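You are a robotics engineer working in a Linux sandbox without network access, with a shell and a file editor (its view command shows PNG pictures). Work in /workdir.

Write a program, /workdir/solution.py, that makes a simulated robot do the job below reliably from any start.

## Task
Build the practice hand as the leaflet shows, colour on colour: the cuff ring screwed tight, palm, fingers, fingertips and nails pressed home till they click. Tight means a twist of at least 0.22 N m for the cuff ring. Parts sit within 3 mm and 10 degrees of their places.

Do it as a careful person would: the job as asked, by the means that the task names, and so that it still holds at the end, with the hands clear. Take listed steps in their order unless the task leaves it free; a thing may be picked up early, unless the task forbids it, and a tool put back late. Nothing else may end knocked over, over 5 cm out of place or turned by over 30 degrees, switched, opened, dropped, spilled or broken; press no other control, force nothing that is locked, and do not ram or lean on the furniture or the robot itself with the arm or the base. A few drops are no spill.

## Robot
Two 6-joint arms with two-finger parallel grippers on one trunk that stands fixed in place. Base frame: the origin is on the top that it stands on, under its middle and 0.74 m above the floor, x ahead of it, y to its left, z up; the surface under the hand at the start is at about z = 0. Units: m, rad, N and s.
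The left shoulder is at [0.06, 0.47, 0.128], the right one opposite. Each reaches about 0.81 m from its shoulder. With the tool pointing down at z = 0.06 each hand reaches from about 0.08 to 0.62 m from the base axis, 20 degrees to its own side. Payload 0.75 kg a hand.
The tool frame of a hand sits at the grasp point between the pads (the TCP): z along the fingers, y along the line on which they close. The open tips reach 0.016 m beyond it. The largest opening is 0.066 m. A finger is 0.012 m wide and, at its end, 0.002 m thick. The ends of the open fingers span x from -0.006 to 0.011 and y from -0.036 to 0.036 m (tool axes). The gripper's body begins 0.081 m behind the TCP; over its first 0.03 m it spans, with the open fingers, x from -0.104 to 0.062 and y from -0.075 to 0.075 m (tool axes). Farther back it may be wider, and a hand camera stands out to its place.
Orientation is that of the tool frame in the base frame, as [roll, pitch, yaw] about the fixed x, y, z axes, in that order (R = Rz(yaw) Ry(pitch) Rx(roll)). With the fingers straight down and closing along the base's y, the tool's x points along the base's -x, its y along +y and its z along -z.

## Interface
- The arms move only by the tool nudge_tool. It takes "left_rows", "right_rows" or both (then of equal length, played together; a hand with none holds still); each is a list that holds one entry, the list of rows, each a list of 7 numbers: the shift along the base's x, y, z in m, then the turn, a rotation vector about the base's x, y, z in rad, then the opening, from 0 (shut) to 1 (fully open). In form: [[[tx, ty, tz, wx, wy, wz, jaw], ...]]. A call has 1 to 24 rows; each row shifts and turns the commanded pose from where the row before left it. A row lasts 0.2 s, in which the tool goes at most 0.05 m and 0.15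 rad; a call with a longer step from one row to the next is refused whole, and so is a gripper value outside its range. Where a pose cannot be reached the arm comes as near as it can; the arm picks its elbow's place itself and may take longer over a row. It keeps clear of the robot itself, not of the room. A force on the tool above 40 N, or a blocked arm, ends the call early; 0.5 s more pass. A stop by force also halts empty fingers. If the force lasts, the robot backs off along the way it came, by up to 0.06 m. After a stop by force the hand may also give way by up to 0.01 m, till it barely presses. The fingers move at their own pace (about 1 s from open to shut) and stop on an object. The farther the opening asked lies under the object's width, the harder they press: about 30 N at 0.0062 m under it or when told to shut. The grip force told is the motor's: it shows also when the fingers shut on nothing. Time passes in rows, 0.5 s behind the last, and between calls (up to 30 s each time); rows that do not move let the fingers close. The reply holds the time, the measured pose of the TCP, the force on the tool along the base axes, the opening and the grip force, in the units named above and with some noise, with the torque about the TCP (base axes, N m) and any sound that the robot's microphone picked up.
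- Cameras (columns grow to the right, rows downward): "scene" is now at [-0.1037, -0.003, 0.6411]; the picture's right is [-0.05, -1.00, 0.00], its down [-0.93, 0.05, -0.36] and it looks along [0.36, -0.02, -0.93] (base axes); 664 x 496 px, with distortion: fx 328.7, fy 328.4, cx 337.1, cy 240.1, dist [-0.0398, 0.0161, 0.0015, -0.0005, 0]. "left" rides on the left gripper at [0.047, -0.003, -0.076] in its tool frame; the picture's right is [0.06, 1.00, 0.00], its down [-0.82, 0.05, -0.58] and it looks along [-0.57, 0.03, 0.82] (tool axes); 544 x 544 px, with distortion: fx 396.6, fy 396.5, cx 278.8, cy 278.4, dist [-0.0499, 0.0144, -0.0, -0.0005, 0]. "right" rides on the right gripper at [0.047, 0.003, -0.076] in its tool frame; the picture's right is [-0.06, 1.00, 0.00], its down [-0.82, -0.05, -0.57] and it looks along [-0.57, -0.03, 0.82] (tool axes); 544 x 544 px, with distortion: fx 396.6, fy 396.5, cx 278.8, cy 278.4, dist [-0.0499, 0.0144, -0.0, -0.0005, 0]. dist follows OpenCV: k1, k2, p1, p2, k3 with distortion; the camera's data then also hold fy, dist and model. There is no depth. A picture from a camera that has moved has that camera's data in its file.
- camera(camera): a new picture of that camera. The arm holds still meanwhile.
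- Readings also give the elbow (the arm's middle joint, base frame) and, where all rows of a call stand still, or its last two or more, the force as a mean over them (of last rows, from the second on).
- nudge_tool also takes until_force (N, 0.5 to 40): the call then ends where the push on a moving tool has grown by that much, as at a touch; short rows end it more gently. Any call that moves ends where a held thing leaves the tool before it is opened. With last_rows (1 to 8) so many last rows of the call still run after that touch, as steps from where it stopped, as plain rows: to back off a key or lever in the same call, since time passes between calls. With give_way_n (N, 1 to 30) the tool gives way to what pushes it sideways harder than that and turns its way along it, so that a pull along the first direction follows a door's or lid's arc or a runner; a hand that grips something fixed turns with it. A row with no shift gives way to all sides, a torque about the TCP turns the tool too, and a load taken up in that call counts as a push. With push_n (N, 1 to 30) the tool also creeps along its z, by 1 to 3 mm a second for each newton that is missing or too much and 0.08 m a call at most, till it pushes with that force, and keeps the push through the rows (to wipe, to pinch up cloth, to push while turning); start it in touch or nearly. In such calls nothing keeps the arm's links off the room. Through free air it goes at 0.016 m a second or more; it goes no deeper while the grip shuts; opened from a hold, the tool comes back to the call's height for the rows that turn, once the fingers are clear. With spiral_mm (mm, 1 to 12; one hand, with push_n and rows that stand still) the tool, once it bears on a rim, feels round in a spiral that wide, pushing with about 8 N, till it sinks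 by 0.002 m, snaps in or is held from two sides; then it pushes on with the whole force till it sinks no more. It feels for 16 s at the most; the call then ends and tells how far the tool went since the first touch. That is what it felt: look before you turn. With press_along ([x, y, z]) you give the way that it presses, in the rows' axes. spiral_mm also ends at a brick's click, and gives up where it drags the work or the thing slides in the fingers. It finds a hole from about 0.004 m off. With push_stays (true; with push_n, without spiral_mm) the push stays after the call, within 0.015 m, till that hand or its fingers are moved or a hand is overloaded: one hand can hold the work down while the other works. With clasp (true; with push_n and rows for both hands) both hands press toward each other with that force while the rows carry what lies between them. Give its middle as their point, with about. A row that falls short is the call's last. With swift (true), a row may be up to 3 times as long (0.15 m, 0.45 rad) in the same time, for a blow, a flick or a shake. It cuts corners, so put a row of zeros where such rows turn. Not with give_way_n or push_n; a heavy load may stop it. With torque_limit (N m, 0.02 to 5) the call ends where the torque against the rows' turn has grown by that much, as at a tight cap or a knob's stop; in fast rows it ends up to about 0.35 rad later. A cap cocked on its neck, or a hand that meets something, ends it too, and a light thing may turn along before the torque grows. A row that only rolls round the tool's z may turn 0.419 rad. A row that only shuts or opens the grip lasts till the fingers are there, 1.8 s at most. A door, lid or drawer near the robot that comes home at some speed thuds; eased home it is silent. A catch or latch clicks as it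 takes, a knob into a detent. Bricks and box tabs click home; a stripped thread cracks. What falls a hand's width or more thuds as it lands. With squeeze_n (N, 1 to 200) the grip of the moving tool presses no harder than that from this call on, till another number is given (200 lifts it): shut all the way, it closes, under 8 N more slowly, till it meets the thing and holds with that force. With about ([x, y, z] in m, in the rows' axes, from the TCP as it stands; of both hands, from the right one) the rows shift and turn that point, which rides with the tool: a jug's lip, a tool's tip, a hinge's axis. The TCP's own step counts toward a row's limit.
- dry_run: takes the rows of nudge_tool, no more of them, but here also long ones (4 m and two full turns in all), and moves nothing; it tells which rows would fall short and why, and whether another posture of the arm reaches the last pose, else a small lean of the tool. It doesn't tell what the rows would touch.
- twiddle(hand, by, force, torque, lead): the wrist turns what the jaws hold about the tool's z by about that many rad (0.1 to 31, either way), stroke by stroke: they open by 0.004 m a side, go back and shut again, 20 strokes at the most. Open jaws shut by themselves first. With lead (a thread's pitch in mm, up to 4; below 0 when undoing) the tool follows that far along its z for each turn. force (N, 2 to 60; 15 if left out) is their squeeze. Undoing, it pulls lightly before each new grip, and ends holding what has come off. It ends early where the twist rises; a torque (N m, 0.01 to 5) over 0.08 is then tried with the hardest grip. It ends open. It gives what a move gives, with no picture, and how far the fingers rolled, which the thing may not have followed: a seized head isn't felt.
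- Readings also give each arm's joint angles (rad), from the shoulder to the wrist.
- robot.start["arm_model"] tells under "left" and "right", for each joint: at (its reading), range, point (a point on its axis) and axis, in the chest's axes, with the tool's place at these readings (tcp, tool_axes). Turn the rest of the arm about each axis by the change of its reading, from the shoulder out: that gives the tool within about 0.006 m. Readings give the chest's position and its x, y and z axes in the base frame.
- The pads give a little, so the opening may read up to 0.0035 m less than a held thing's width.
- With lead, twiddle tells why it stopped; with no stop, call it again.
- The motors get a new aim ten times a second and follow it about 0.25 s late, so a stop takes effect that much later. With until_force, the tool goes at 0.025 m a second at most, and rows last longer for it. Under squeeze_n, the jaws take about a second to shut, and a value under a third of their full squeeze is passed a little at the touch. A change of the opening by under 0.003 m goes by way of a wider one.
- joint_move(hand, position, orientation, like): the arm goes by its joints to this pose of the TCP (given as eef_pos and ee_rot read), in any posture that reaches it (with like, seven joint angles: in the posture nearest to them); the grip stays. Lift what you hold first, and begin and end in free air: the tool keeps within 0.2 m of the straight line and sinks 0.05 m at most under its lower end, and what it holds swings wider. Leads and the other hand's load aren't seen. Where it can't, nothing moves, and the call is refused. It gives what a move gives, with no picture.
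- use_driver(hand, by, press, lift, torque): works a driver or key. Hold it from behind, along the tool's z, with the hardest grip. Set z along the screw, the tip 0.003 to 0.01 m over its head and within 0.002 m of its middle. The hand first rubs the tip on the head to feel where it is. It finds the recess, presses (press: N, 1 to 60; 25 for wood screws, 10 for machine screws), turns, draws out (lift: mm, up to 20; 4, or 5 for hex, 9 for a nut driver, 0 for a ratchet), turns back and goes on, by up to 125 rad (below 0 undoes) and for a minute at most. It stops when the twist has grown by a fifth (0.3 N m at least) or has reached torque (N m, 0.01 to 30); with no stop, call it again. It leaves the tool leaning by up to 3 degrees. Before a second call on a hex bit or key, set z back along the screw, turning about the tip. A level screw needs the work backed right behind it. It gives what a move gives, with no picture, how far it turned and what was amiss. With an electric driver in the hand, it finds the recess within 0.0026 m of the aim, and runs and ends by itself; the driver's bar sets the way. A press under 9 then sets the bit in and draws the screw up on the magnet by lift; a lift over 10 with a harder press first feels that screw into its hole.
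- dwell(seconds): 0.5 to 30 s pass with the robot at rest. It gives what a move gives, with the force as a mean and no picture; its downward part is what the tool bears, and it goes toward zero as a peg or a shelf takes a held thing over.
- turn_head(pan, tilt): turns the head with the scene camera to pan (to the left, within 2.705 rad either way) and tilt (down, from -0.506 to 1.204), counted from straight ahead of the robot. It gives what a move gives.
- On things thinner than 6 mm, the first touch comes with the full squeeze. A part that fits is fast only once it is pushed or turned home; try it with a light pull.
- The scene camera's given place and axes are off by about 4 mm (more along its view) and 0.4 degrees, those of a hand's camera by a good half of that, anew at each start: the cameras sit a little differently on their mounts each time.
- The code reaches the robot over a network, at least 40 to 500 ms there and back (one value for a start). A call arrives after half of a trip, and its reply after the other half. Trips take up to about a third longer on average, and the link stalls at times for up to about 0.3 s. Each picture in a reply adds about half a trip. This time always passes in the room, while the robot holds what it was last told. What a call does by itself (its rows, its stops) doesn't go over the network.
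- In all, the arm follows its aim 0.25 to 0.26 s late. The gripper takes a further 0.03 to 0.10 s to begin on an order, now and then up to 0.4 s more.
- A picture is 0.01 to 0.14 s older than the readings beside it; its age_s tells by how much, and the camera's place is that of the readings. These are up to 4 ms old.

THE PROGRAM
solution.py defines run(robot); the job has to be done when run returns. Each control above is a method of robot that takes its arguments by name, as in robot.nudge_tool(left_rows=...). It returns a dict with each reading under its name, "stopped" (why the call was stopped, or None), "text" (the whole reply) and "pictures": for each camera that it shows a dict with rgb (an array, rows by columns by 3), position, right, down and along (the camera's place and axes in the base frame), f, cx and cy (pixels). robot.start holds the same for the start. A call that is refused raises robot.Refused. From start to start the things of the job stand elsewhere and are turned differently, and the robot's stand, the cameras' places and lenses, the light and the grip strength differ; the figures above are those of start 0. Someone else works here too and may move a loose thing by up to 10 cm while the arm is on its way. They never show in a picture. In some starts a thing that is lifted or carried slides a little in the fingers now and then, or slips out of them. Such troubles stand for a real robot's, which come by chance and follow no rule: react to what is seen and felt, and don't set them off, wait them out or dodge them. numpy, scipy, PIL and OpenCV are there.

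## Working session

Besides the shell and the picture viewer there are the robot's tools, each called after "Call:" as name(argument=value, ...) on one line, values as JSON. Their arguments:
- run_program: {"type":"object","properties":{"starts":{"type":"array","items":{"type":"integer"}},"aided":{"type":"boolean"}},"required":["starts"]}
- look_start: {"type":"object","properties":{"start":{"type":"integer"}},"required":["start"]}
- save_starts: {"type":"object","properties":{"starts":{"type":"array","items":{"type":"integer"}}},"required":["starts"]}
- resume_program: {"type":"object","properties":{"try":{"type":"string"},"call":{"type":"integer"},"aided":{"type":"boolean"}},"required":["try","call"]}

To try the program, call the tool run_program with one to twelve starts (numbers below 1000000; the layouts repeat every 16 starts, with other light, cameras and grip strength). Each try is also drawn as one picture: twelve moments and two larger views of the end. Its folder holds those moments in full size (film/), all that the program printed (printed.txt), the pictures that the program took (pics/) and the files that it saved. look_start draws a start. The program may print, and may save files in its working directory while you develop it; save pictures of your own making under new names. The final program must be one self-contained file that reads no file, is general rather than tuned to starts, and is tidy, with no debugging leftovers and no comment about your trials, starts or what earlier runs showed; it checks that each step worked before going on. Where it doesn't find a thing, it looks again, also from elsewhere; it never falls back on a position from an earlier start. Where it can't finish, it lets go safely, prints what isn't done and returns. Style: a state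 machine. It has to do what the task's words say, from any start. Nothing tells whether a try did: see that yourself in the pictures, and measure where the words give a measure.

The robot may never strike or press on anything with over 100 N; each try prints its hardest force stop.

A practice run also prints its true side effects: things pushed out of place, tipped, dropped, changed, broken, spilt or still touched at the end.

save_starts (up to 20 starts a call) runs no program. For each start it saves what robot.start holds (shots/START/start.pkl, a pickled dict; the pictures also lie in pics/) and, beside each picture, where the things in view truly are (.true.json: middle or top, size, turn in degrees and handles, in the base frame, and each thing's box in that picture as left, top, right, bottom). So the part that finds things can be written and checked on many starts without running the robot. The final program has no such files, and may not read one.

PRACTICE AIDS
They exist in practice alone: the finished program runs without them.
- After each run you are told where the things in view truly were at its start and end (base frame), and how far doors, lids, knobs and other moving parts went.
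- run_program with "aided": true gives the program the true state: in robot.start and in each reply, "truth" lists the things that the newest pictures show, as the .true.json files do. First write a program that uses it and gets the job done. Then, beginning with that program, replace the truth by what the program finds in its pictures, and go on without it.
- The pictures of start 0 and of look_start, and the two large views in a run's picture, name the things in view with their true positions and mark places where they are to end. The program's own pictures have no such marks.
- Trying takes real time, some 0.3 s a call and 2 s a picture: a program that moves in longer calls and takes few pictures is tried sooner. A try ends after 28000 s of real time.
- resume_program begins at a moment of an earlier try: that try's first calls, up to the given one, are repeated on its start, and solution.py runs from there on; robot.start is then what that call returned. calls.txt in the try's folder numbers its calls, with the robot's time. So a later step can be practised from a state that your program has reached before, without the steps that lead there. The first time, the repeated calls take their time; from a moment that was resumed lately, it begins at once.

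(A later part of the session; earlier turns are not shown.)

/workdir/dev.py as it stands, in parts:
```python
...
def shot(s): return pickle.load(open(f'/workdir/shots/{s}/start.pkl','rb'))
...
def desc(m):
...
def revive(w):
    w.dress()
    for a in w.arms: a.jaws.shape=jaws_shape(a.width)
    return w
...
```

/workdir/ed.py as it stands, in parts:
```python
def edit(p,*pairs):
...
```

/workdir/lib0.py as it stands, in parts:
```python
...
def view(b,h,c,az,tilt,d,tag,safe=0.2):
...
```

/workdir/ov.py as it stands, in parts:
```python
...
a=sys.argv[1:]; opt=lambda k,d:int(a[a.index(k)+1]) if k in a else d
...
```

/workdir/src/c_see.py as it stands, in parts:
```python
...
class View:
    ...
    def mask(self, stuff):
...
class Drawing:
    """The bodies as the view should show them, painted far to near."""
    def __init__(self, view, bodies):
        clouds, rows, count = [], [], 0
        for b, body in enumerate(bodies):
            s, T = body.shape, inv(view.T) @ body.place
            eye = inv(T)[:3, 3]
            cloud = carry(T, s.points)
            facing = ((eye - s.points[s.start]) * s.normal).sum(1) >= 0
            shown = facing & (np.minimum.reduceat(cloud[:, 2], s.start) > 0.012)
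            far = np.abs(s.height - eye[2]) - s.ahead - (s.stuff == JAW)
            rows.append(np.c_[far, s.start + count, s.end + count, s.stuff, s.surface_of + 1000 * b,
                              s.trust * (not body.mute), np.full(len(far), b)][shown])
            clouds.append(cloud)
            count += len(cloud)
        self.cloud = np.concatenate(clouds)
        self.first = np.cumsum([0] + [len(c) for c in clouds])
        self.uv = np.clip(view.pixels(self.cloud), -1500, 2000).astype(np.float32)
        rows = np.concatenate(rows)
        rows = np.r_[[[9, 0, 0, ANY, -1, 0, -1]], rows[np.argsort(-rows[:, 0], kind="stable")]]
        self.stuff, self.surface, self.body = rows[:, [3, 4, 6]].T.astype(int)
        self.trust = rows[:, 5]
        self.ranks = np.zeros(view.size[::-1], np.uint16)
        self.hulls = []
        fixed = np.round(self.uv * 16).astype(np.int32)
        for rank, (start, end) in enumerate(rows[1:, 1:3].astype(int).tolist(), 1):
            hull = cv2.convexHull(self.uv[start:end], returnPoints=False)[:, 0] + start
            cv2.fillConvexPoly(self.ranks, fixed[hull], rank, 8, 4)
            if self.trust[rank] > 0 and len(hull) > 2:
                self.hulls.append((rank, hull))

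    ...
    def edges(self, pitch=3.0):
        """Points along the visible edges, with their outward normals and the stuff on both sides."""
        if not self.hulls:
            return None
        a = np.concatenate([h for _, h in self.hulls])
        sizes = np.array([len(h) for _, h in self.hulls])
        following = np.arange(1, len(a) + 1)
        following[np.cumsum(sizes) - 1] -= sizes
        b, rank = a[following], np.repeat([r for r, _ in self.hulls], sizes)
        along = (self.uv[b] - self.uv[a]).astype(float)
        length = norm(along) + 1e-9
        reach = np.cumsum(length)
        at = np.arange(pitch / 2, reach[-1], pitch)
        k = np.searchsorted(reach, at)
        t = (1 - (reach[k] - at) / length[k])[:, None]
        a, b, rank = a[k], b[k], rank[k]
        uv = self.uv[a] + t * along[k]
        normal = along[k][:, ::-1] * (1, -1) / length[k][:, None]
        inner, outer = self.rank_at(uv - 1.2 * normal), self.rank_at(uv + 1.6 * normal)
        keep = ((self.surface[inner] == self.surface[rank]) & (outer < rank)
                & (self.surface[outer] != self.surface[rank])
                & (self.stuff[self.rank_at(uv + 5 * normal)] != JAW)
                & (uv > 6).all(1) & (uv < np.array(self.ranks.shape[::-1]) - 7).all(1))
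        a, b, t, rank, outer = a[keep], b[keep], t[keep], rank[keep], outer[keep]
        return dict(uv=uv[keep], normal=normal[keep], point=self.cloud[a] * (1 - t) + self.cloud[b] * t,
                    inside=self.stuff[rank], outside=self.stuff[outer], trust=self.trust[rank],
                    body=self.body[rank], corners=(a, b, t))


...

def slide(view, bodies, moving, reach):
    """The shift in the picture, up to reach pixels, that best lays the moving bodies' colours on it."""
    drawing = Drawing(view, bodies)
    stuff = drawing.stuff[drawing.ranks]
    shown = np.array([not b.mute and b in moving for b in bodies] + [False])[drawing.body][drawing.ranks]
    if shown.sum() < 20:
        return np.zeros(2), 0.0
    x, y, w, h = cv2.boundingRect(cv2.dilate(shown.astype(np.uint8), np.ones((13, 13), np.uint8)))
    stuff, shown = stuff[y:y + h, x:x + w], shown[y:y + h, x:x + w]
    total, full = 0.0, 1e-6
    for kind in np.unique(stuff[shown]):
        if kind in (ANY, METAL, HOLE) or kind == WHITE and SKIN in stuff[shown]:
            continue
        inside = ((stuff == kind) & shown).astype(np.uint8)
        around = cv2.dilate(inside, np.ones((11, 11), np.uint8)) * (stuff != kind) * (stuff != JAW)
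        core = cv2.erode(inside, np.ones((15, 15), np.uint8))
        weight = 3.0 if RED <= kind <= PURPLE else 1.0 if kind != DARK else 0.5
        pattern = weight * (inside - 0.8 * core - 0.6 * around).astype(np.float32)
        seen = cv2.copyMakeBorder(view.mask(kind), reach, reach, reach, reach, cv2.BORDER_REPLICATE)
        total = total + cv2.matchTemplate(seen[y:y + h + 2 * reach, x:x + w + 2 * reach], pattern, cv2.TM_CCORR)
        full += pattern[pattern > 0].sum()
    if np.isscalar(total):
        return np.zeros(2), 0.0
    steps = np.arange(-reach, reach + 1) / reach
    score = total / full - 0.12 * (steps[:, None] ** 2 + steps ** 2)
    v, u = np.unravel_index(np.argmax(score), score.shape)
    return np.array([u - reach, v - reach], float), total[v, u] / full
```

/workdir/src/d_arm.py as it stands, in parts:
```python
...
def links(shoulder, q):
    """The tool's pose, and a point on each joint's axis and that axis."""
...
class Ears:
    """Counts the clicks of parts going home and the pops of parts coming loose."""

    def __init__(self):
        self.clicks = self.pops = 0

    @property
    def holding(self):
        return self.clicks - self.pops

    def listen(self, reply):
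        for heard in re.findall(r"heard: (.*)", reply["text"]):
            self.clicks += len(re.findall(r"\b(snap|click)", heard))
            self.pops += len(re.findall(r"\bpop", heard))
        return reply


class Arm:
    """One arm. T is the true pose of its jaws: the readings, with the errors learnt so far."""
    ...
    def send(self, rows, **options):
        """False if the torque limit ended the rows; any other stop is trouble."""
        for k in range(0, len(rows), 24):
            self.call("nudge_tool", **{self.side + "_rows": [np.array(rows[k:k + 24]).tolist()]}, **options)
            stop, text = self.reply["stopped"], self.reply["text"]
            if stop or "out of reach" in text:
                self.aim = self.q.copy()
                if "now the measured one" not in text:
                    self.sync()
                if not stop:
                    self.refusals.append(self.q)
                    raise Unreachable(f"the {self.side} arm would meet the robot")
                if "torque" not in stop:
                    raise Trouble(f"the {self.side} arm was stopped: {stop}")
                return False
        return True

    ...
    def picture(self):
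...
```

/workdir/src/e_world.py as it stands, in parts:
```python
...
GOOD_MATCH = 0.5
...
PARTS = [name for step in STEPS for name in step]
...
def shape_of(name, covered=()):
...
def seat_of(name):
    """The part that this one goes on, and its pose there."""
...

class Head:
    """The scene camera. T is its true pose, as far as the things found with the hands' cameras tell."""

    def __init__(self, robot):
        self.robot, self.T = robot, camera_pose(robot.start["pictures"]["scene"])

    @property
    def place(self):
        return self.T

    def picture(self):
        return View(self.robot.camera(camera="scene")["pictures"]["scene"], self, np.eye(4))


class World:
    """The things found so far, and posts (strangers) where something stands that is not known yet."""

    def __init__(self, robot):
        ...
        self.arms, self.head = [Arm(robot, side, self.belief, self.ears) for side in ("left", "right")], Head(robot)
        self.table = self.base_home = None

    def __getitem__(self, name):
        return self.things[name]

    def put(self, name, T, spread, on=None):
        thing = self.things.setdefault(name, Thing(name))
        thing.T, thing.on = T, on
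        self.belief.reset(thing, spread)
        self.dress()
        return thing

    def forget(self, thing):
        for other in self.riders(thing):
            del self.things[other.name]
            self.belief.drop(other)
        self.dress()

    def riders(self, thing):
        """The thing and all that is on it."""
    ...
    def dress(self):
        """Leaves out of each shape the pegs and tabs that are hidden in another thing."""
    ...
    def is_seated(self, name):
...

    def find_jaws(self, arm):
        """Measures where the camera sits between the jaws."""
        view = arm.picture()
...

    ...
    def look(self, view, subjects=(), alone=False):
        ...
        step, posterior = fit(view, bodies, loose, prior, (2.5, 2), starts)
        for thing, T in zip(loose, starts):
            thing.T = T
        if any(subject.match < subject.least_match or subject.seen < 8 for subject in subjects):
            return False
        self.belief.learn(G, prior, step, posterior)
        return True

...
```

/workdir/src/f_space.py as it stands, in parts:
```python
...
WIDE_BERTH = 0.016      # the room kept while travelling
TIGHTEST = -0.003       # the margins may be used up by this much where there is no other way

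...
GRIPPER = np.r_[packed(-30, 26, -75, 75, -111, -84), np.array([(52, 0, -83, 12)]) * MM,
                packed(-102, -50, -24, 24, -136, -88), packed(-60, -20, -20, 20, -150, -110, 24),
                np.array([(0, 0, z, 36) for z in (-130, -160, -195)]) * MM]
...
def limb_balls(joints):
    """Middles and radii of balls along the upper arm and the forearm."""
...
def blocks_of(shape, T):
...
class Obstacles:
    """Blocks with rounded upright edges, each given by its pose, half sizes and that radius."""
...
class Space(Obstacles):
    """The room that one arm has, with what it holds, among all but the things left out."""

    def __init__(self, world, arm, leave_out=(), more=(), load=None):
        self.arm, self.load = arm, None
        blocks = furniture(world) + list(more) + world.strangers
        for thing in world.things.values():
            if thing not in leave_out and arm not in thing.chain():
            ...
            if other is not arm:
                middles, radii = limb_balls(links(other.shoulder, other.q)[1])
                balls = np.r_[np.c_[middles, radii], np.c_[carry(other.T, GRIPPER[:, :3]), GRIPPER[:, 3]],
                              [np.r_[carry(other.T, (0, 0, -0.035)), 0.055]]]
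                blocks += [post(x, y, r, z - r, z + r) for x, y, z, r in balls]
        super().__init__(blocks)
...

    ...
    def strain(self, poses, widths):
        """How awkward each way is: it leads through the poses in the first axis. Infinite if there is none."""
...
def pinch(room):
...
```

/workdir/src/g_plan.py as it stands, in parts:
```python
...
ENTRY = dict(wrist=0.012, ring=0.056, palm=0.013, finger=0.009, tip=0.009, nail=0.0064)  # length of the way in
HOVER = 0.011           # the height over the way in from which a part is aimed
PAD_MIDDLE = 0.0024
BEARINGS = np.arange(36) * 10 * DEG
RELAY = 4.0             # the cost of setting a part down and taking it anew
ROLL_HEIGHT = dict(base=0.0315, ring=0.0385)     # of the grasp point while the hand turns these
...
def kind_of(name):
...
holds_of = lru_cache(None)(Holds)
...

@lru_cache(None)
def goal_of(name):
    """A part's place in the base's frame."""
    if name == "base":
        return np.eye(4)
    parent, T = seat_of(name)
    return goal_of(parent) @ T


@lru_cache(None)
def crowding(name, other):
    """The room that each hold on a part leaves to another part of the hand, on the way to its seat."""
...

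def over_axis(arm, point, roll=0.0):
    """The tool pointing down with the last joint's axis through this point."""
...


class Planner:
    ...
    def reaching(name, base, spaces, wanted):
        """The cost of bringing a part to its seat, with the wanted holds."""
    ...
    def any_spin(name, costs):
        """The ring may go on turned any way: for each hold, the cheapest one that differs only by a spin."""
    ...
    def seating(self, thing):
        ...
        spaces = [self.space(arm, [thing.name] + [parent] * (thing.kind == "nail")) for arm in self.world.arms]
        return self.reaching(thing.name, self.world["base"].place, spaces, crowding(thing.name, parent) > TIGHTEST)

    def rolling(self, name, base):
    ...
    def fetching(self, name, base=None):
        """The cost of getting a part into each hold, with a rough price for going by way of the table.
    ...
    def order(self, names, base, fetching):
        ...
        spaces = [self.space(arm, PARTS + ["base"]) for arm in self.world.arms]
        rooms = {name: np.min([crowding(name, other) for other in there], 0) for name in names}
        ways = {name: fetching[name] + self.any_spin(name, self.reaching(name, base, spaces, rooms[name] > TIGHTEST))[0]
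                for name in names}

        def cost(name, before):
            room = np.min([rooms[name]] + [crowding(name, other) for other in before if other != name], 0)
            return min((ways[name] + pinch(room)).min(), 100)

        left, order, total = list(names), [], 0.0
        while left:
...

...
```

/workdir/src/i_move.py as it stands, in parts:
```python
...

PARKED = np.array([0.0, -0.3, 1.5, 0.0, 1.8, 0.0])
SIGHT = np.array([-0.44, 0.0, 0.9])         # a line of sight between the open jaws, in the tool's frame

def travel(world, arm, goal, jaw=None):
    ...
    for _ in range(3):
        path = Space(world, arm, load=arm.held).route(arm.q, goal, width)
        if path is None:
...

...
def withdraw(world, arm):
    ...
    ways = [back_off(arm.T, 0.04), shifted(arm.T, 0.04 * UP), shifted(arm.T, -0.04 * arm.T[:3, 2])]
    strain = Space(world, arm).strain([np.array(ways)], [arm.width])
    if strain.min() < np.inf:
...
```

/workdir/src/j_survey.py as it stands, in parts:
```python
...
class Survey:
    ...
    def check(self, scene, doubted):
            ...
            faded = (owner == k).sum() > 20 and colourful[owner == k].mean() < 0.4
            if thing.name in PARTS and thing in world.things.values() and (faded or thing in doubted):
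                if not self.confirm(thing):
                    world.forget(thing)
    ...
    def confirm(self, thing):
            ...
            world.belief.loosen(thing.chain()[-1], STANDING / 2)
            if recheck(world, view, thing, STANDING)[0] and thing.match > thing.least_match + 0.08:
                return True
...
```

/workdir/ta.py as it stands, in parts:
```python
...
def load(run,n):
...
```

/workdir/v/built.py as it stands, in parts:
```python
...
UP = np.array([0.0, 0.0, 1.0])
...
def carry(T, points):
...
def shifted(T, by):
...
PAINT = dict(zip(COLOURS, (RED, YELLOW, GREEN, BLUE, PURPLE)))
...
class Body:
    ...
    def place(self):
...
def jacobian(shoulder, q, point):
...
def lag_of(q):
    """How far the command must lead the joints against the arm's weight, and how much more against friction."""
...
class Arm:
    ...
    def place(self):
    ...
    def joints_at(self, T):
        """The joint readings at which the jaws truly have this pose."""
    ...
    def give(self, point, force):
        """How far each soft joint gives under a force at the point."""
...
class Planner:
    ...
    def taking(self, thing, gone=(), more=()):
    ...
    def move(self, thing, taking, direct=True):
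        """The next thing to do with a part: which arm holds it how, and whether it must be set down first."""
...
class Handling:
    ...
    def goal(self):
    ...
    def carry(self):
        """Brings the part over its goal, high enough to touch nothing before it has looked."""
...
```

```bash
cd /workdir; python3 lg.py 032_start4 566 590 -v | cut -c1-170; grep -c "heard: pop" runs/032*/log.txt; python3 lg.py 032_start8 285 320 -v | cut -c1-150
```

```text
  look 566 l ok |yellow tip m0.80 n241 d[0.2,0.2,0,0.1,-0.1,0.2]
    lift True in hand [-0.6,-0.1,0.2,0.2,0.2,0.2] w15.7
#566 CARRY the yellow tip l 1.2 L12 b0
  look 569 l ok |yellow tip m0.79 n239 d[-0.2,0,0.1,-0.1,-0.3,0]
  look 569 l ok |yellow tip m0.81 n237 d[0,0,0.1,0,-0.1,0] |yellow finger m0.59 n108 d[0.7,0.1,0.9,-0.1,0,0]
#570 PUT the yellow tip
  look 572 l ok |yellow tip m0.73 n149 d[-0.1,0,0.1,0,-0.1,0]
  look 572 l ok |yellow tip m0.73 n148 d[0,0,0,0,0,0] |yellow finger m0.66 n120 d[0.6,0,0.4,0,0,0]
    settle 574 [0,0.5,0.9]
    lower 577 off [0.1,0.5,0.9,-0.3,-0.2,-0.2] F [1,-6,3] w15.7
   [578 nudge_tool] heard: snap
    press 578 off [-0.4,0.6,-0.1,-0.6,-0.1,-0.2] F [3,-5,2] w15.7
#578 LET_GO the yellow tip
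   [579 nudge_tool] heard: pop
    press 584 off [-4,1.3,-0.4,-1.2,1.5,0.1] F [1,4,9] w15.7
   [585 nudge_tool] left hand out of reach,approached as far as the arm can: row 1 (row 1: the arm can't take that pose from this posture; short by 0 m and 0.052 rad)
the yellow tip: the left arm would meet the robot
#586 RECOVER the yellow tip
#589 SURVEY the yellow tip
    run missing [] bad [('base',[-6,-1,-6.4],1,0),('yellow finger',[-5.5,-2.3,-4.8],0,0),('wrist',[-5.9,-0.8,-6.3],2,0),('blue finger',[-5.4,-1.1,-4.8],2,0),('palm',[-5.6
runs/032_start10/log.txt:0
runs/032_start12/log.txt:0
runs/032_start14/log.txt:0
runs/032_start15/log.txt:6
runs/032_start2/log.txt:0
runs/032_start4/log.txt:2
runs/032_start6/log.txt:0
runs/032_start8/log.txt:0
    settle 288 [0.5,0.4,0.5]
  look 292 r ok |palm m0.74 n496 d[0.3,0.4,-0.2,0,-0.2,0.3]
    lift True in hand [-0.3,-0.5,-0.7,0,0.1,-0.2] w22.9
#292 CARRY the palm r 4.3 L24 b180 ->(0.05,0.17)
  look 294 r ok |palm m0.69 n496 d[0,-0.1,0,0,0,0]
#294 PUT the palm
    lower 297 off [-2.3,1.7,-0.4,0.2,0.6,-0.1] F [1,0,6] w22.9
#297 LET_GO the palm
  look 302 r ok |palm m0.83 n450 d[-0.7,-0.4,-0.7,-0.2,0.1,-0.2]
    let_go TRUE palm [-65,210,-62,-119] tilt 0
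#302 CHOOSE the palm
#302 APPROACH the palm r 4.3 L24 b180 ->(0.10,-0.24)
  look 305 r ok |palm m0.84 n400 d[-0.5,0.1,-0.3,0,0,0.1]
  look 305 r ok |palm m0.83 n400 d[0,0,0,0,0,0]
#305 GRASP the palm
  look 307 r ok |palm m0.81 n475 d[-0.2,-0.8,0,-0.1,0,0]
    settle 310 [-0.3,0.5,-0.8]
  look 314 r FAIL |palm m0.02 n485 d[0,0,0,0,0,0]
the palm: the palm is not where it was
#314 RECOVER the palm
#315 CARRY the palm r 4 L24 b180 ->(0.10,-0.24)
  look 317 r FAIL |palm m0.06 n507 d[0,0,0,0,0,0]
the palm: the palm is not where it was
#317 RECOVER the palm
```

```bash
cd /workdir; cat > t2.py <<'EOF'
from dev import *
job=pickle.load(open('runs/032_start4/cp_0552.pkl','rb'))[0]; w=revive(job.world); P=job.planner; t=w['yellow tip']
m=P.move(t,P.taking(t)); a=m.arm; T=m.on.place@m.goal@m.hold.pose; q=a.joints_at(T); print(desc(m),q/DEG,a.offsets/DEG,a.bias/DEG,lag_of(q)[0]/DEG,lag_of(q)[1]/DEG)
a.q=q; a.T=T
for name,hold in (('L12',T),):
    J=jacobian(a.shoulder,q,carry(m.on.place@m.goal,(0,0,0)))[:3]; C=J@np.diag(1/STIFFNESS)@J.T; print(C*1e3, a.give(T[:3,3],-12.5*UP)/DEG)
print(shot(4)['arm_model']['left']['range'])
EOF
python3 t2.py; python3 ov.py 032_start4:572 032_start8:307,314,317 -c 4 -s 380
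```

```text
l 1.2 L12 b0 [-80.74  27.14  52.74  12.48  92.87 -65.31] [ 0.64 -0.03  0.08 -1.42  2.46 -0.81] [ 0.02 -0.01 -0.21  0.03  0.14 -0.02] [-0.   -1.09 -0.63  0.08 -0.03  0.  ] [0.31 0.74 0.43 0.15 0.1  0.32]
[[10.3   2.04  0.93]
 [ 2.04  2.01 -0.02]
 [ 0.93 -0.02  1.54]] [ 0.    1.35  0.98 -2.98  0.32 -0.13]
[[-3.05433, 3.05433], [-1.81514, 1.22173], [0.0, 0.0], [0.03491, 3.10669], [-3.05433, 3.05433], [-1.8326, 2.19911], [-3.05433, 3.05433]]
```

View /workdir/v/m.png

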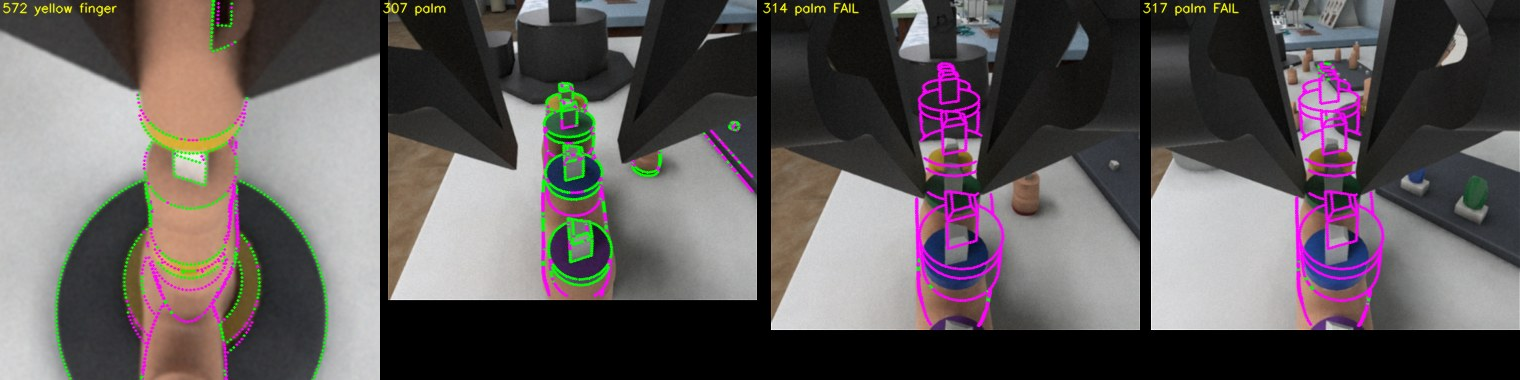

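```bash
cd /workdir; grep -h "heard\|APPROACH" runs/031_start3/log.txt | sed -n '8,32p' | cut -c1-60 | paste - - ; grep -h "out of reach" runs/*/log.txt | cut -c1-260 | sort | uniq | head -8;  grep -h "heard\|PUT" runs/031_start0/log.txt | tail -12 | cut -c1-60 | paste - -
```

```text
   [324 nudge_tool] heard: pop	#328 APPROACH the red finger l 0.8 L12 b180
   [355 nudge_tool] heard: snap	#360 APPROACH the green finger l 10.6 L66 b280
#391 APPROACH the blue finger l 1.0 L12 b180	   [413 nudge_tool] heard: snap
#418 APPROACH the yellow finger l 1.1 L12 b160	   [443 nudge_tool] heard: snap
#448 APPROACH the green finger l 0.7 L12 b180	   [475 nudge_tool] heard: snap
#480 APPROACH the purple tip l 6.2 L35 b230	#516 APPROACH the purple tip l 2.0 L0 b0
   [538 nudge_tool] heard: snap	#543 APPROACH the red tip l 1.8 L12 b180
#570 APPROACH the blue tip l 1.4 L12 b170	   [596 nudge_tool] heard: snap
#601 APPROACH the yellow tip l 1.4 L24 b180	   [626 nudge_tool] heard: snap
#631 APPROACH the green tip l 1.2 L12 b180	   [653 nudge_tool] heard: snap
#658 APPROACH the red tip r 3.8 L55 b30	   [686 nudge_tool] heard: snap
#691 APPROACH the blue nail r 9.2 L55 b270 ->(-0.10,-0.03)	#746 APPROACH the blue nail r 0.5 L24 b0
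   [886 nudge_tool] heard: thud stops so far: 1, the hardest	
   [51 nudge_tool] right hand out of reach, approached as far as the arm can: row 7 (row 7: the arm would meet the robot's body; short by 0.02 m and 0.052 rad)
   [53 nudge_tool] right hand out of reach, approached as far as the arm can: row 1 (row 1: the arm would meet the robot's body; short by 0.025 m and 0.087 rad)
   [55 nudge_tool] right hand out of reach, approached as far as the arm can: row 1 (row 1: the arm would meet the robot's body; short by 0.027 m and 0.087 rad)
   [585 nudge_tool] left hand out of reach, approached as far as the arm can: row 1 (row 1: the arm can't take that pose from this posture; short by 0.0 m and 0.052 rad)
#306 PUT the purple finger 	#332 PUT the purple finger 
   [361 nudge_tool] heard: snap	#380 PUT the blue finger 
   [390 nudge_tool] heard: snap	#411 PUT the green finger 
   [421 nudge_tool] heard: snap	#444 PUT the yellow finger 
   [454 nudge_tool] heard: snap	#477 PUT the red finger 
   [546 nudge_tool] heard: pop	   [654 nudge_tool] heard: thud
```

```bash
cd /workdir; cat > t.py <<'EOF'
from ed import edit
edit('src/f_space.py',
('''    """The room that one arm has, with what it holds, among all but the things left out."""

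    def __init__(self, world, arm, leave_out=(), more=(), load=None):
''','''    """The room that one arm has, with what it holds, among all but the things left out.
    Unless it is to move at once, the other arm will be parked by then."""

    def __init__(self, world, arm, leave_out=(), more=(), load=None, at_once=False):
'''),
('list(more) + world.strangers\n','list(more) + world.strangers + sum(world.ghosts.values(), [])\n'),
('''                middles, radii = limb_balls(links(other.shoulder, other.q)[1])
                balls = np.r_[np.c_[middles, radii], np.c_[carry(other.T, GRIPPER[:, :3]), GRIPPER[:, 3]],
                              [np.r_[carry(other.T, (0, 0, -0.035)), 0.055]]]
''','''                T, joints, _ = links(other.shoulder, other.q + other.offsets if at_once else PARKED)
                balls = np.r_[np.column_stack(limb_balls(joints)), np.c_[carry(T, GRIPPER[:, :3]), GRIPPER[:, 3]],
                              [np.r_[carry(T, (0, 0, -0.035)), 0.055]]]
'''),
('TIGHTEST = ','PARKED = np.array([0.0, -0.3, 1.5, 0.0, 1.8, 0.0])\nTIGHTEST = '))
edit('src/i_move.py',('PARKED = np.array([0.0, -0.3, 1.5, 0.0, 1.8, 0.0])\n',''),
('load=arm.held).route','load=arm.held, at_once=True).route'),
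('strain = Space(world, arm).strain([np.array(ways)]','strain = Space(world, arm, at_once=True).strain([np.array(ways)]'))
edit('src/g_plan.py',
('PAD_MIDDLE = 0.0024\n','PAD_MIDDLE = 0.0024\nEYE = (0.047, 0.0, -0.076)      # about where a hand\'s camera sits in the tool\'s frame\n'),
('''def over_axis(''','''@lru_cache(None)
def hiding(name, other):
    """What it costs each hold on a part that another part of the hand hides it while it is aimed."""
    target = goal_of(name)[:3, 3] + HOVER * UP
    eyes = carry(shifted(goal_of(name) @ holds_of(name).poses, (ENTRY[kind_of(name)] + HOVER) * UP), [EYE])[:, 0]
    sights = np.linspace(target, eyes, 20, axis=1)[:, 1:]
    blocks = Obstacles(blocks_of(shape_of(other), goal_of(other)))
    return 2.5 * (blocks.room(sights, 0.001) < 0) * (other != seat_of(name)[0])


def over_axis('''),
('''        return self.reaching(thing.name, self.world["base"].place, spaces, crowding(thing.name, parent) > TIGHTEST)
''','''        hidden = np.max([hiding(thing.name, other) for other in [parent, *filter(self.world.is_seated, PARTS)]
                         if other != thing.name], 0)
        return hidden + self.reaching(thing.name, self.world["base"].place, spaces, crowding(thing.name, parent) > TIGHTEST)
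'''),
('''        rooms = {name: np.min([crowding(name, other) for other in there], 0) for name in names}
        ways = {name: fetching[name] + self.any_spin(name, self.reaching(name, base, spaces, rooms[name] > TIGHTEST))[0]
                for name in names}

        def cost(name, before):
            room = np.min([rooms[name]] + [crowding(name, other) for other in before if other != name], 0)
            return min((ways[name] + pinch(room)).min(), 100)
''','''
        def bother(name, before):
            others = there + [other for other in before if other != name]
            return (pinch(np.min([crowding(name, other) for other in others], 0))
                    + np.max([hiding(name, other) for other in others], 0))

        ways = {name: fetching[name] + self.any_spin(name, self.reaching(name, base, spaces, bother(name, []) < np.inf))[0]
                for name in names}

        def cost(name, before):
            return min((ways[name] + bother(name, before)).min(), 100)
'''))
edit('src/e_world.py',
('''    """The things found so far, and posts (strangers) where something stands that is not known yet."""
''','''    """The things found so far. The arms also keep clear of strangers (posts where something stands that is not
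    known yet) and of ghosts (the places on the hand of parts that have gone missing from there)."""
'''),
('        self.table = self.base_home = None\n','        self.table, self.base_home, self.ghosts = None, None, {}\n'),
('''        thing.T, thing.on = T, on
''','''        thing.T, thing.on = T, on
        self.ghosts.pop(name, None)
'''),
('''        for other in self.riders(thing):
            del self.things[other.name]
''','''        self.ghosts.update({other.name: blocks_of(other.shape, other.place) for other in self.riders(thing)
                            if thing.name in PARTS and self.is_seated(thing.name)})
        for other in self.riders(thing):
            del self.things[other.name]
'''),
('''    def find_jaws(''','''    def is_fast(self, thing):
        """Whether the thing is part of the hand and nothing of that has been heard to come loose."""
        return thing.name in PARTS and self.is_seated(thing.name) and self.is_seated("palm") and self.clicks_owed <= 0

    def find_jaws('''),
('''        if any(subject.match < subject.least_match or subject.seen < 8 for subject in subjects):
            return False
''','''        if not all(shows):
            return False
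'''),
('''        for thing, T in zip(loose, starts):
            thing.T = T
''','''        shows = [subject.shows(view, bodies) for subject in subjects]
        for thing, T in zip(loose, starts):
            thing.T = T
'''),
(('''    @property
    def least_match''','class Head'),'''    @property
    def least_match(self):
        """The jaws shade what they hold."""
        return 0.42 if isinstance(self.on, Arm) else 0.6 if self.kind == "base" else GOOD_MATCH

    def shows(self, view, bodies):
        """Whether the last fit has found it. The gloss on a nail blurs its edges, so there its colour counts too."""
        hue = 0.4 * coverage(view, bodies, self, PAINT[self.colour]) if self.kind == "nail" else 0
        return self.seen >= 8 and self.match + hue >= self.least_match


'''))
edit('src/c_see.py',('''def slide(''','''def coverage(view, bodies, body, stuff):
    """The share of the body's drawn stuff that has this colour in the picture."""
    drawing = Drawing(view, bodies)
    drawn = ((drawing.body == bodies.index(body)) & (drawing.stuff == stuff))[drawing.ranks]
    return view.mask(stuff)[drawn].sum() / (drawn.sum() + 20)


def slide('''),
('''body=self.body[rank], corners=(a, b, t))''','''body=self.body[rank])'''),
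('''        self.first = np.cumsum([0] + [len(c) for c in clouds])
''',''))
edit('src/d_arm.py',('if stop or "out of reach" in text:','if stop or "would meet" in text:'))
edit('src/j_survey.py',
('''            if thing.name in PARTS and thing in world.things.values() and (faded or thing in doubted):
''','''            if thing.name in PARTS and thing in world.things.values() and (faded or thing in doubted) and not world.is_fast(thing):
'''),
(' and thing.match > thing.least_match + 0.08:',' and (thing.kind == "nail" or thing.match > thing.least_match + 0.08):'))
edit('dev.py',("    w.dress()\n    for a in w.arms: a.jaws","    w.dress(); w.__dict__.setdefault('ghosts',{})\n    for a in w.arms: a.jaws"))
EOF
python3 t.py; python3 build.py; grep -n "corners\|\.first" ba2.py | head -3;  (python3 tp.py 0 1 2 3 5 7 > v/a.txt 2>&1 &  python3 tp.py 9 10 11 12 13 14 > v/b.txt 2>&1; wait); cat v/a.txt v/b.txt | paste - - | sed 's/base.*-> \[.*\] //; s/ring:[^|]*//' | cut -c1-250
```

```text
undefined set()
unused {None, 'recover', 'survey', 'inspect', 'turn_base', 'ready', 'finish', 'choose', '__getitem__'}
set only {'force'}
attrs? set()
3010 lines; long: 4
23:                a,b,t=e['corners']; cols.append(((dd[a]*(1-t)+dd[b]*t)*g).sum(1))
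== 0 17 26s sum 18.8	     
== 1 61 19s sum 34.7	     | purple nail:r 3.5 L24 b0 | blue nail:r 4.0 L-24 b180 | yellow nail:r 5.8 L40 b0
== 2 1 22s sum 22.3	     | green tip:r 5.5 L24 b180 ->(0.32,0.06) | green tip:l 1.0 L12 b180
== 3 84 19s sum 48.8	     | green finger:l 15.9 L66 b280 ->(0.12,0.00) | green finger:l 0.7 L12 b180 | purple tip:l 8.0 L0 b0 | purple nail:r 3.6 L24 b0 | blue nail:r 4.5 L8 b0 ->(0.05,-0.03) | blue nail:r 0.3 L24 b0
== 5 29 24s sum 29.7	     | green finger:l 11.2 L-15 b100
== 7 18 23s sum 25.0	     | yellow tip:r 3.0 L35 b80
== 9 15 25s sum 25.7	     | blue tip:l 7.1 L45 b300
== 10 20 17s sum 34.8	     | palm:r 7.7 L50 b90 ->(0.10,0.18) | palm:l 0.1 L0 b180 | purple nail:r 5.7 L24 b0
== 11 -30 18s sum 33.7	     | palm:r 5.4 L-68 b270 | purple tip:r 2.6 L24 b330 | blue tip:l 7.5 L45 b230 ->(0.10,-0.24) | blue tip:r 1.2 L12 b180
== 12 -86 17s sum 32.9	     | palm:r 5.4 L-68 b90 | yellow finger:l 2.7 L45 b350 | blue tip:l 6.1 L35 b340 ->(0.32,-0.10) | blue tip:r 1.1 L12 b180
== 13 18 21s sum 30.5	     | blue tip:l 7.3 L35 b150 ->(0.30,0.21) | blue tip:l 1.1 L12 b0 | purple nail:r 3.5 L24 b0
== 14 -41 20s sum 47.3	     | red finger:l 3.0 L-15 b0 | yellow tip:l 9.0 L60 b80 ->(0.11,0.20) | yellow tip:l 1.0 L12 b0 | yellow nail:r 17.7 L-34 b180 ->(-0.00,-0.03) | yellow nail:r 0.5 L24 b180
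```

```bash
cd /workdir; ls; wc -l src/*.py
```

```text
__pycache__
an.py
ba.pkl
ba2.py
build.py
dev.py
dim.json
dim0.py
ed.py
head.txt
leaflets.pkl
lg.py
lib0.py
lv.py
mont.py
old
ov.py
pics
rec.py
runs
shots
size_head.txt
solution.py
src
st.py
start0
t.py
t2.py
ta.py
th.py
tp.py
tpalm.py
ts.py
v
    96 src/a_geo.py
   246 src/b_shape.py
   308 src/c_see.py
   307 src/d_arm.py
   236 src/e_world.py
   239 src/f_space.py
   359 src/g_plan.py
   270 src/h_find.py
    83 src/i_move.py
   241 src/j_survey.py
   340 src/k_work.py
   201 src/l_job.py
  2926 total
```

```bash
cd /workdir; cat src/l_job.py
```

```text
# ---------------------------------------------------------------- the state machine

State = Enum("State", "READY SURVEY CHOOSE TURN_BASE SCREW APPROACH GRASP CARRY PUT PRESS LET_GO RECOVER INSPECT FINISH END")
PATIENCE = 8            # setbacks that one step may have
HOPELESS = 90           # the cost from which a move leads nowhere


class Job:
    """Each state is a method that gives the next state. Trouble in any of them leads to RECOVER."""

    def __init__(self, robot):
        self.world = World(robot)
        self.surveyor, self.planner = Survey(self.world), Planner(self.world)
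        self.turning, self.handling = Turning(self.world, self.planner), None
        self.task, self.setbacks, self.doubted = "finding the parts", Counter(), []
        self.base_goal, self.strokes, self.screwed, self.tight = None, 0, 0.0, False
        self.pressed = Counter()

    def run(self):
        state = State.READY
        while state is not State.END:
            try:
                state = getattr(self, state.name.lower())()
            except (Trouble, self.world.robot.Refused) as trouble:
                state = self.set_back(trouble, state)

    def set_back(self, trouble, state):
        print(f"{self.task}: {trouble}")
        self.setbacks[self.task] += 1
        if isinstance(trouble, Lost):
            self.doubted.append(trouble.thing)
        if self.handling:
            self.planner.failures.append((self.handling.thing.name, self.handling.move))
        if self.setbacks[self.task] > PATIENCE + 3:
            return State.END if state is State.FINISH else State.FINISH
        return State.RECOVER

    def ready(self):
        for arm in self.world.arms:
            self.world.find_jaws(arm)
            arm.sync()
        self.world.strangers = [(pose([0.3, 0, 0.06]), (0.25, 0.36, 0.06), 0)]
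        return State.SURVEY

    def survey(self):
        self.surveyor.run(self.doubted)
        self.doubted = []
        return State.CHOOSE

    def choose(self):
        world, planner, self.handling = self.world, self.planner, None
        if not world.is_seated("ring"):
            self.screwed, self.tight = 0.0, False
        elif not self.tight:
            return State.SCREW
        names = next(filter(None, ([name for name in step if not world.is_seated(name)] for step in STEPS)), None)
        if names is None:
            return State.PRESS if world.clicks_owed > 0 and sum(self.pressed.values()) < 7 else State.INSPECT
        if names == ["wrist"] and self.base_is_amiss():
            return State.TURN_BASE
        found = [name for name in names if name in world.things]
        if not found:
            self.task = f"finding the {names[0]}"
            self.setbacks[self.task] += 3
            return State.SURVEY if self.setbacks[self.task] < PATIENCE else State.FINISH
        options, base = [], world["base"].place
        for name in planner.order(names, base, {name: planner.fetching(name, base) for name in names})[1]:
            if name in found and all(move.cost > 12 for _, move in options):
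                options.append((name, planner.move(world[name], planner.taking(world[name]))))
        name, move = min(options, key=lambda option: option[1].cost)
        self.task = f"the {name}"
        if move.cost > HOPELESS:
            self.doubted.append(world[name])
            self.setbacks[self.task] += 2
            raise Unreachable("no hand can bring it to its place")
        self.handling = Handling(world, world[name], move)
        return State.APPROACH

    def base_is_amiss(self):
        """Whether the base should first be turned so that the hands reach all its places well."""
        world = self.world
        if self.base_goal is None or norm((self.base_goal - world["base"].place)[:3, 3]) > 0.05:
            self.base_goal = self.planner.place_for_base()
        step = gap(self.base_goal, world["base"].place)
        return self.strokes < 6 and (abs(step[5]) > 8 * DEG or norm(step[:3]) > 0.02)

    def turn_base(self):
        self.task, self.strokes = "the base", self.strokes + 1
        self.turning.move_base(self.base_goal)
        return State.CHOOSE

    def screw(self):
        world, self.task = self.world, "the ring"
        turned, tight = self.turning.screw(2 * np.pi)
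        self.screwed += turned
        if tight and self.screwed < 1.2 * np.pi:
            self.screwed += self.turning.screw(-self.screwed - 0.5)[0]
            raise Trouble("it went on askew")
        if not tight and self.screwed > 10 * np.pi:
            self.screwed = 0.0
            raise Lost(world["ring"])
        rest = 0 if tight else max(RING_REST - PITCH * self.screwed / (2 * np.pi), 0)
        world.put("ring", shifted(seat_of("ring")[1], rest * UP), UNSCREWED, world["base"])
        if tight:
            self.tight = True
            world.put("wrist", seat_of("wrist")[1], SEATED * (2, 2, 1, 1, 1, 4), world["base"])
            find_again(world, self.turning.arm, [world["ring"], world["wrist"]], STANDING)
        return State.CHOOSE

    def approach(self):
        if self.handling.approach():
            return State.GRASP
        self.setbacks[self.task] += 0.5
        return State.CHOOSE if self.setbacks[self.task] < PATIENCE else State.FINISH

    def grasp(self):
        self.handling.grasp()
        if not self.handling.lift():
            self.plan_anew(direct=True)
        return State.CARRY

    def plan_anew(self, direct):
        handling = self.handling
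        move = self.planner.move(handling.thing, self.planner.holding(handling.thing, handling.move), direct)
        if np.isinf(move.cost):
            raise Unreachable("there is no place for it")
        handling.move = move

    def carry(self):
        self.handling.carry()
        return State.PUT

    def put(self):
        if self.handling.move.on is None:
            self.handling.set_down()
        else:
            self.handling.insert()
        return State.LET_GO

    def press(self):
        """A click is missing: each nail in turn is pressed again, and with it all that carries it."""
        name = min(STEPS[-1], key=lambda name: self.pressed[name])
        self.task, self.pressed[name] = f"the {name}", self.pressed[name] + 1
        move = self.planner.pressing(self.world[name])
        if move.cost > HOPELESS:
            return State.CHOOSE
        self.handling = Handling(self.world, self.world[name], move)
        self.handling.approach()
        self.handling.grasp()
        self.handling.prick_ears()
        self.handling.press_home()
        return State.LET_GO

    def let_go(self):
        self.handling.let_go()
        if self.handling.move.final:
            print(f"{self.task} is in place")
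        else:
            self.setbacks[self.task] += 1
        return State.CHOOSE if self.setbacks[self.task] < PATIENCE else State.FINISH

    def recover(self):
        """Puts down what is still held, frees the hands and takes stock."""
        world, handling = self.world, self.handling
        if handling and handling.arm.held:
            if handling.still_holds() and not handling.aborted:
                handling.abort()
                self.plan_anew(direct=False)
                return State.CARRY
            handling.abandon()
        self.handling = None
        for arm in world.arms:
            withdraw(world, arm)
        return State.SURVEY if self.setbacks[self.task] < PATIENCE else State.FINISH

    def inspect(self):
        """A nail at its place shows that all under it still holds, too."""
        self.task = "the last look"
        for name in STEPS[-1]:
            if not self.surveyor.confirm(self.world[name]):
                self.doubted += self.world[name].chain()
        if self.doubted:
            raise Trouble("something has come off")
        return State.FINISH

    def finish(self):
        undone = [name for name in PARTS if not self.world.is_seated(name)]
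        undone += ["screwing the ring tight"] * (not self.tight) + ["a part has not clicked"] * (self.world.clicks_owed > 0)
        print("Not done: " + ", ".join(undone) if undone else "The hand is built.")
        self.task = "clearing the hands"
        self.setbacks[self.task] += 2 * PATIENCE
        if self.handling and self.handling.arm.held:
            self.handling.abandon()
        for arm in self.world.arms:
            withdraw(self.world, arm)
            park(self.world, arm)
        return State.END


def run(robot):
    Job(robot).run()
```

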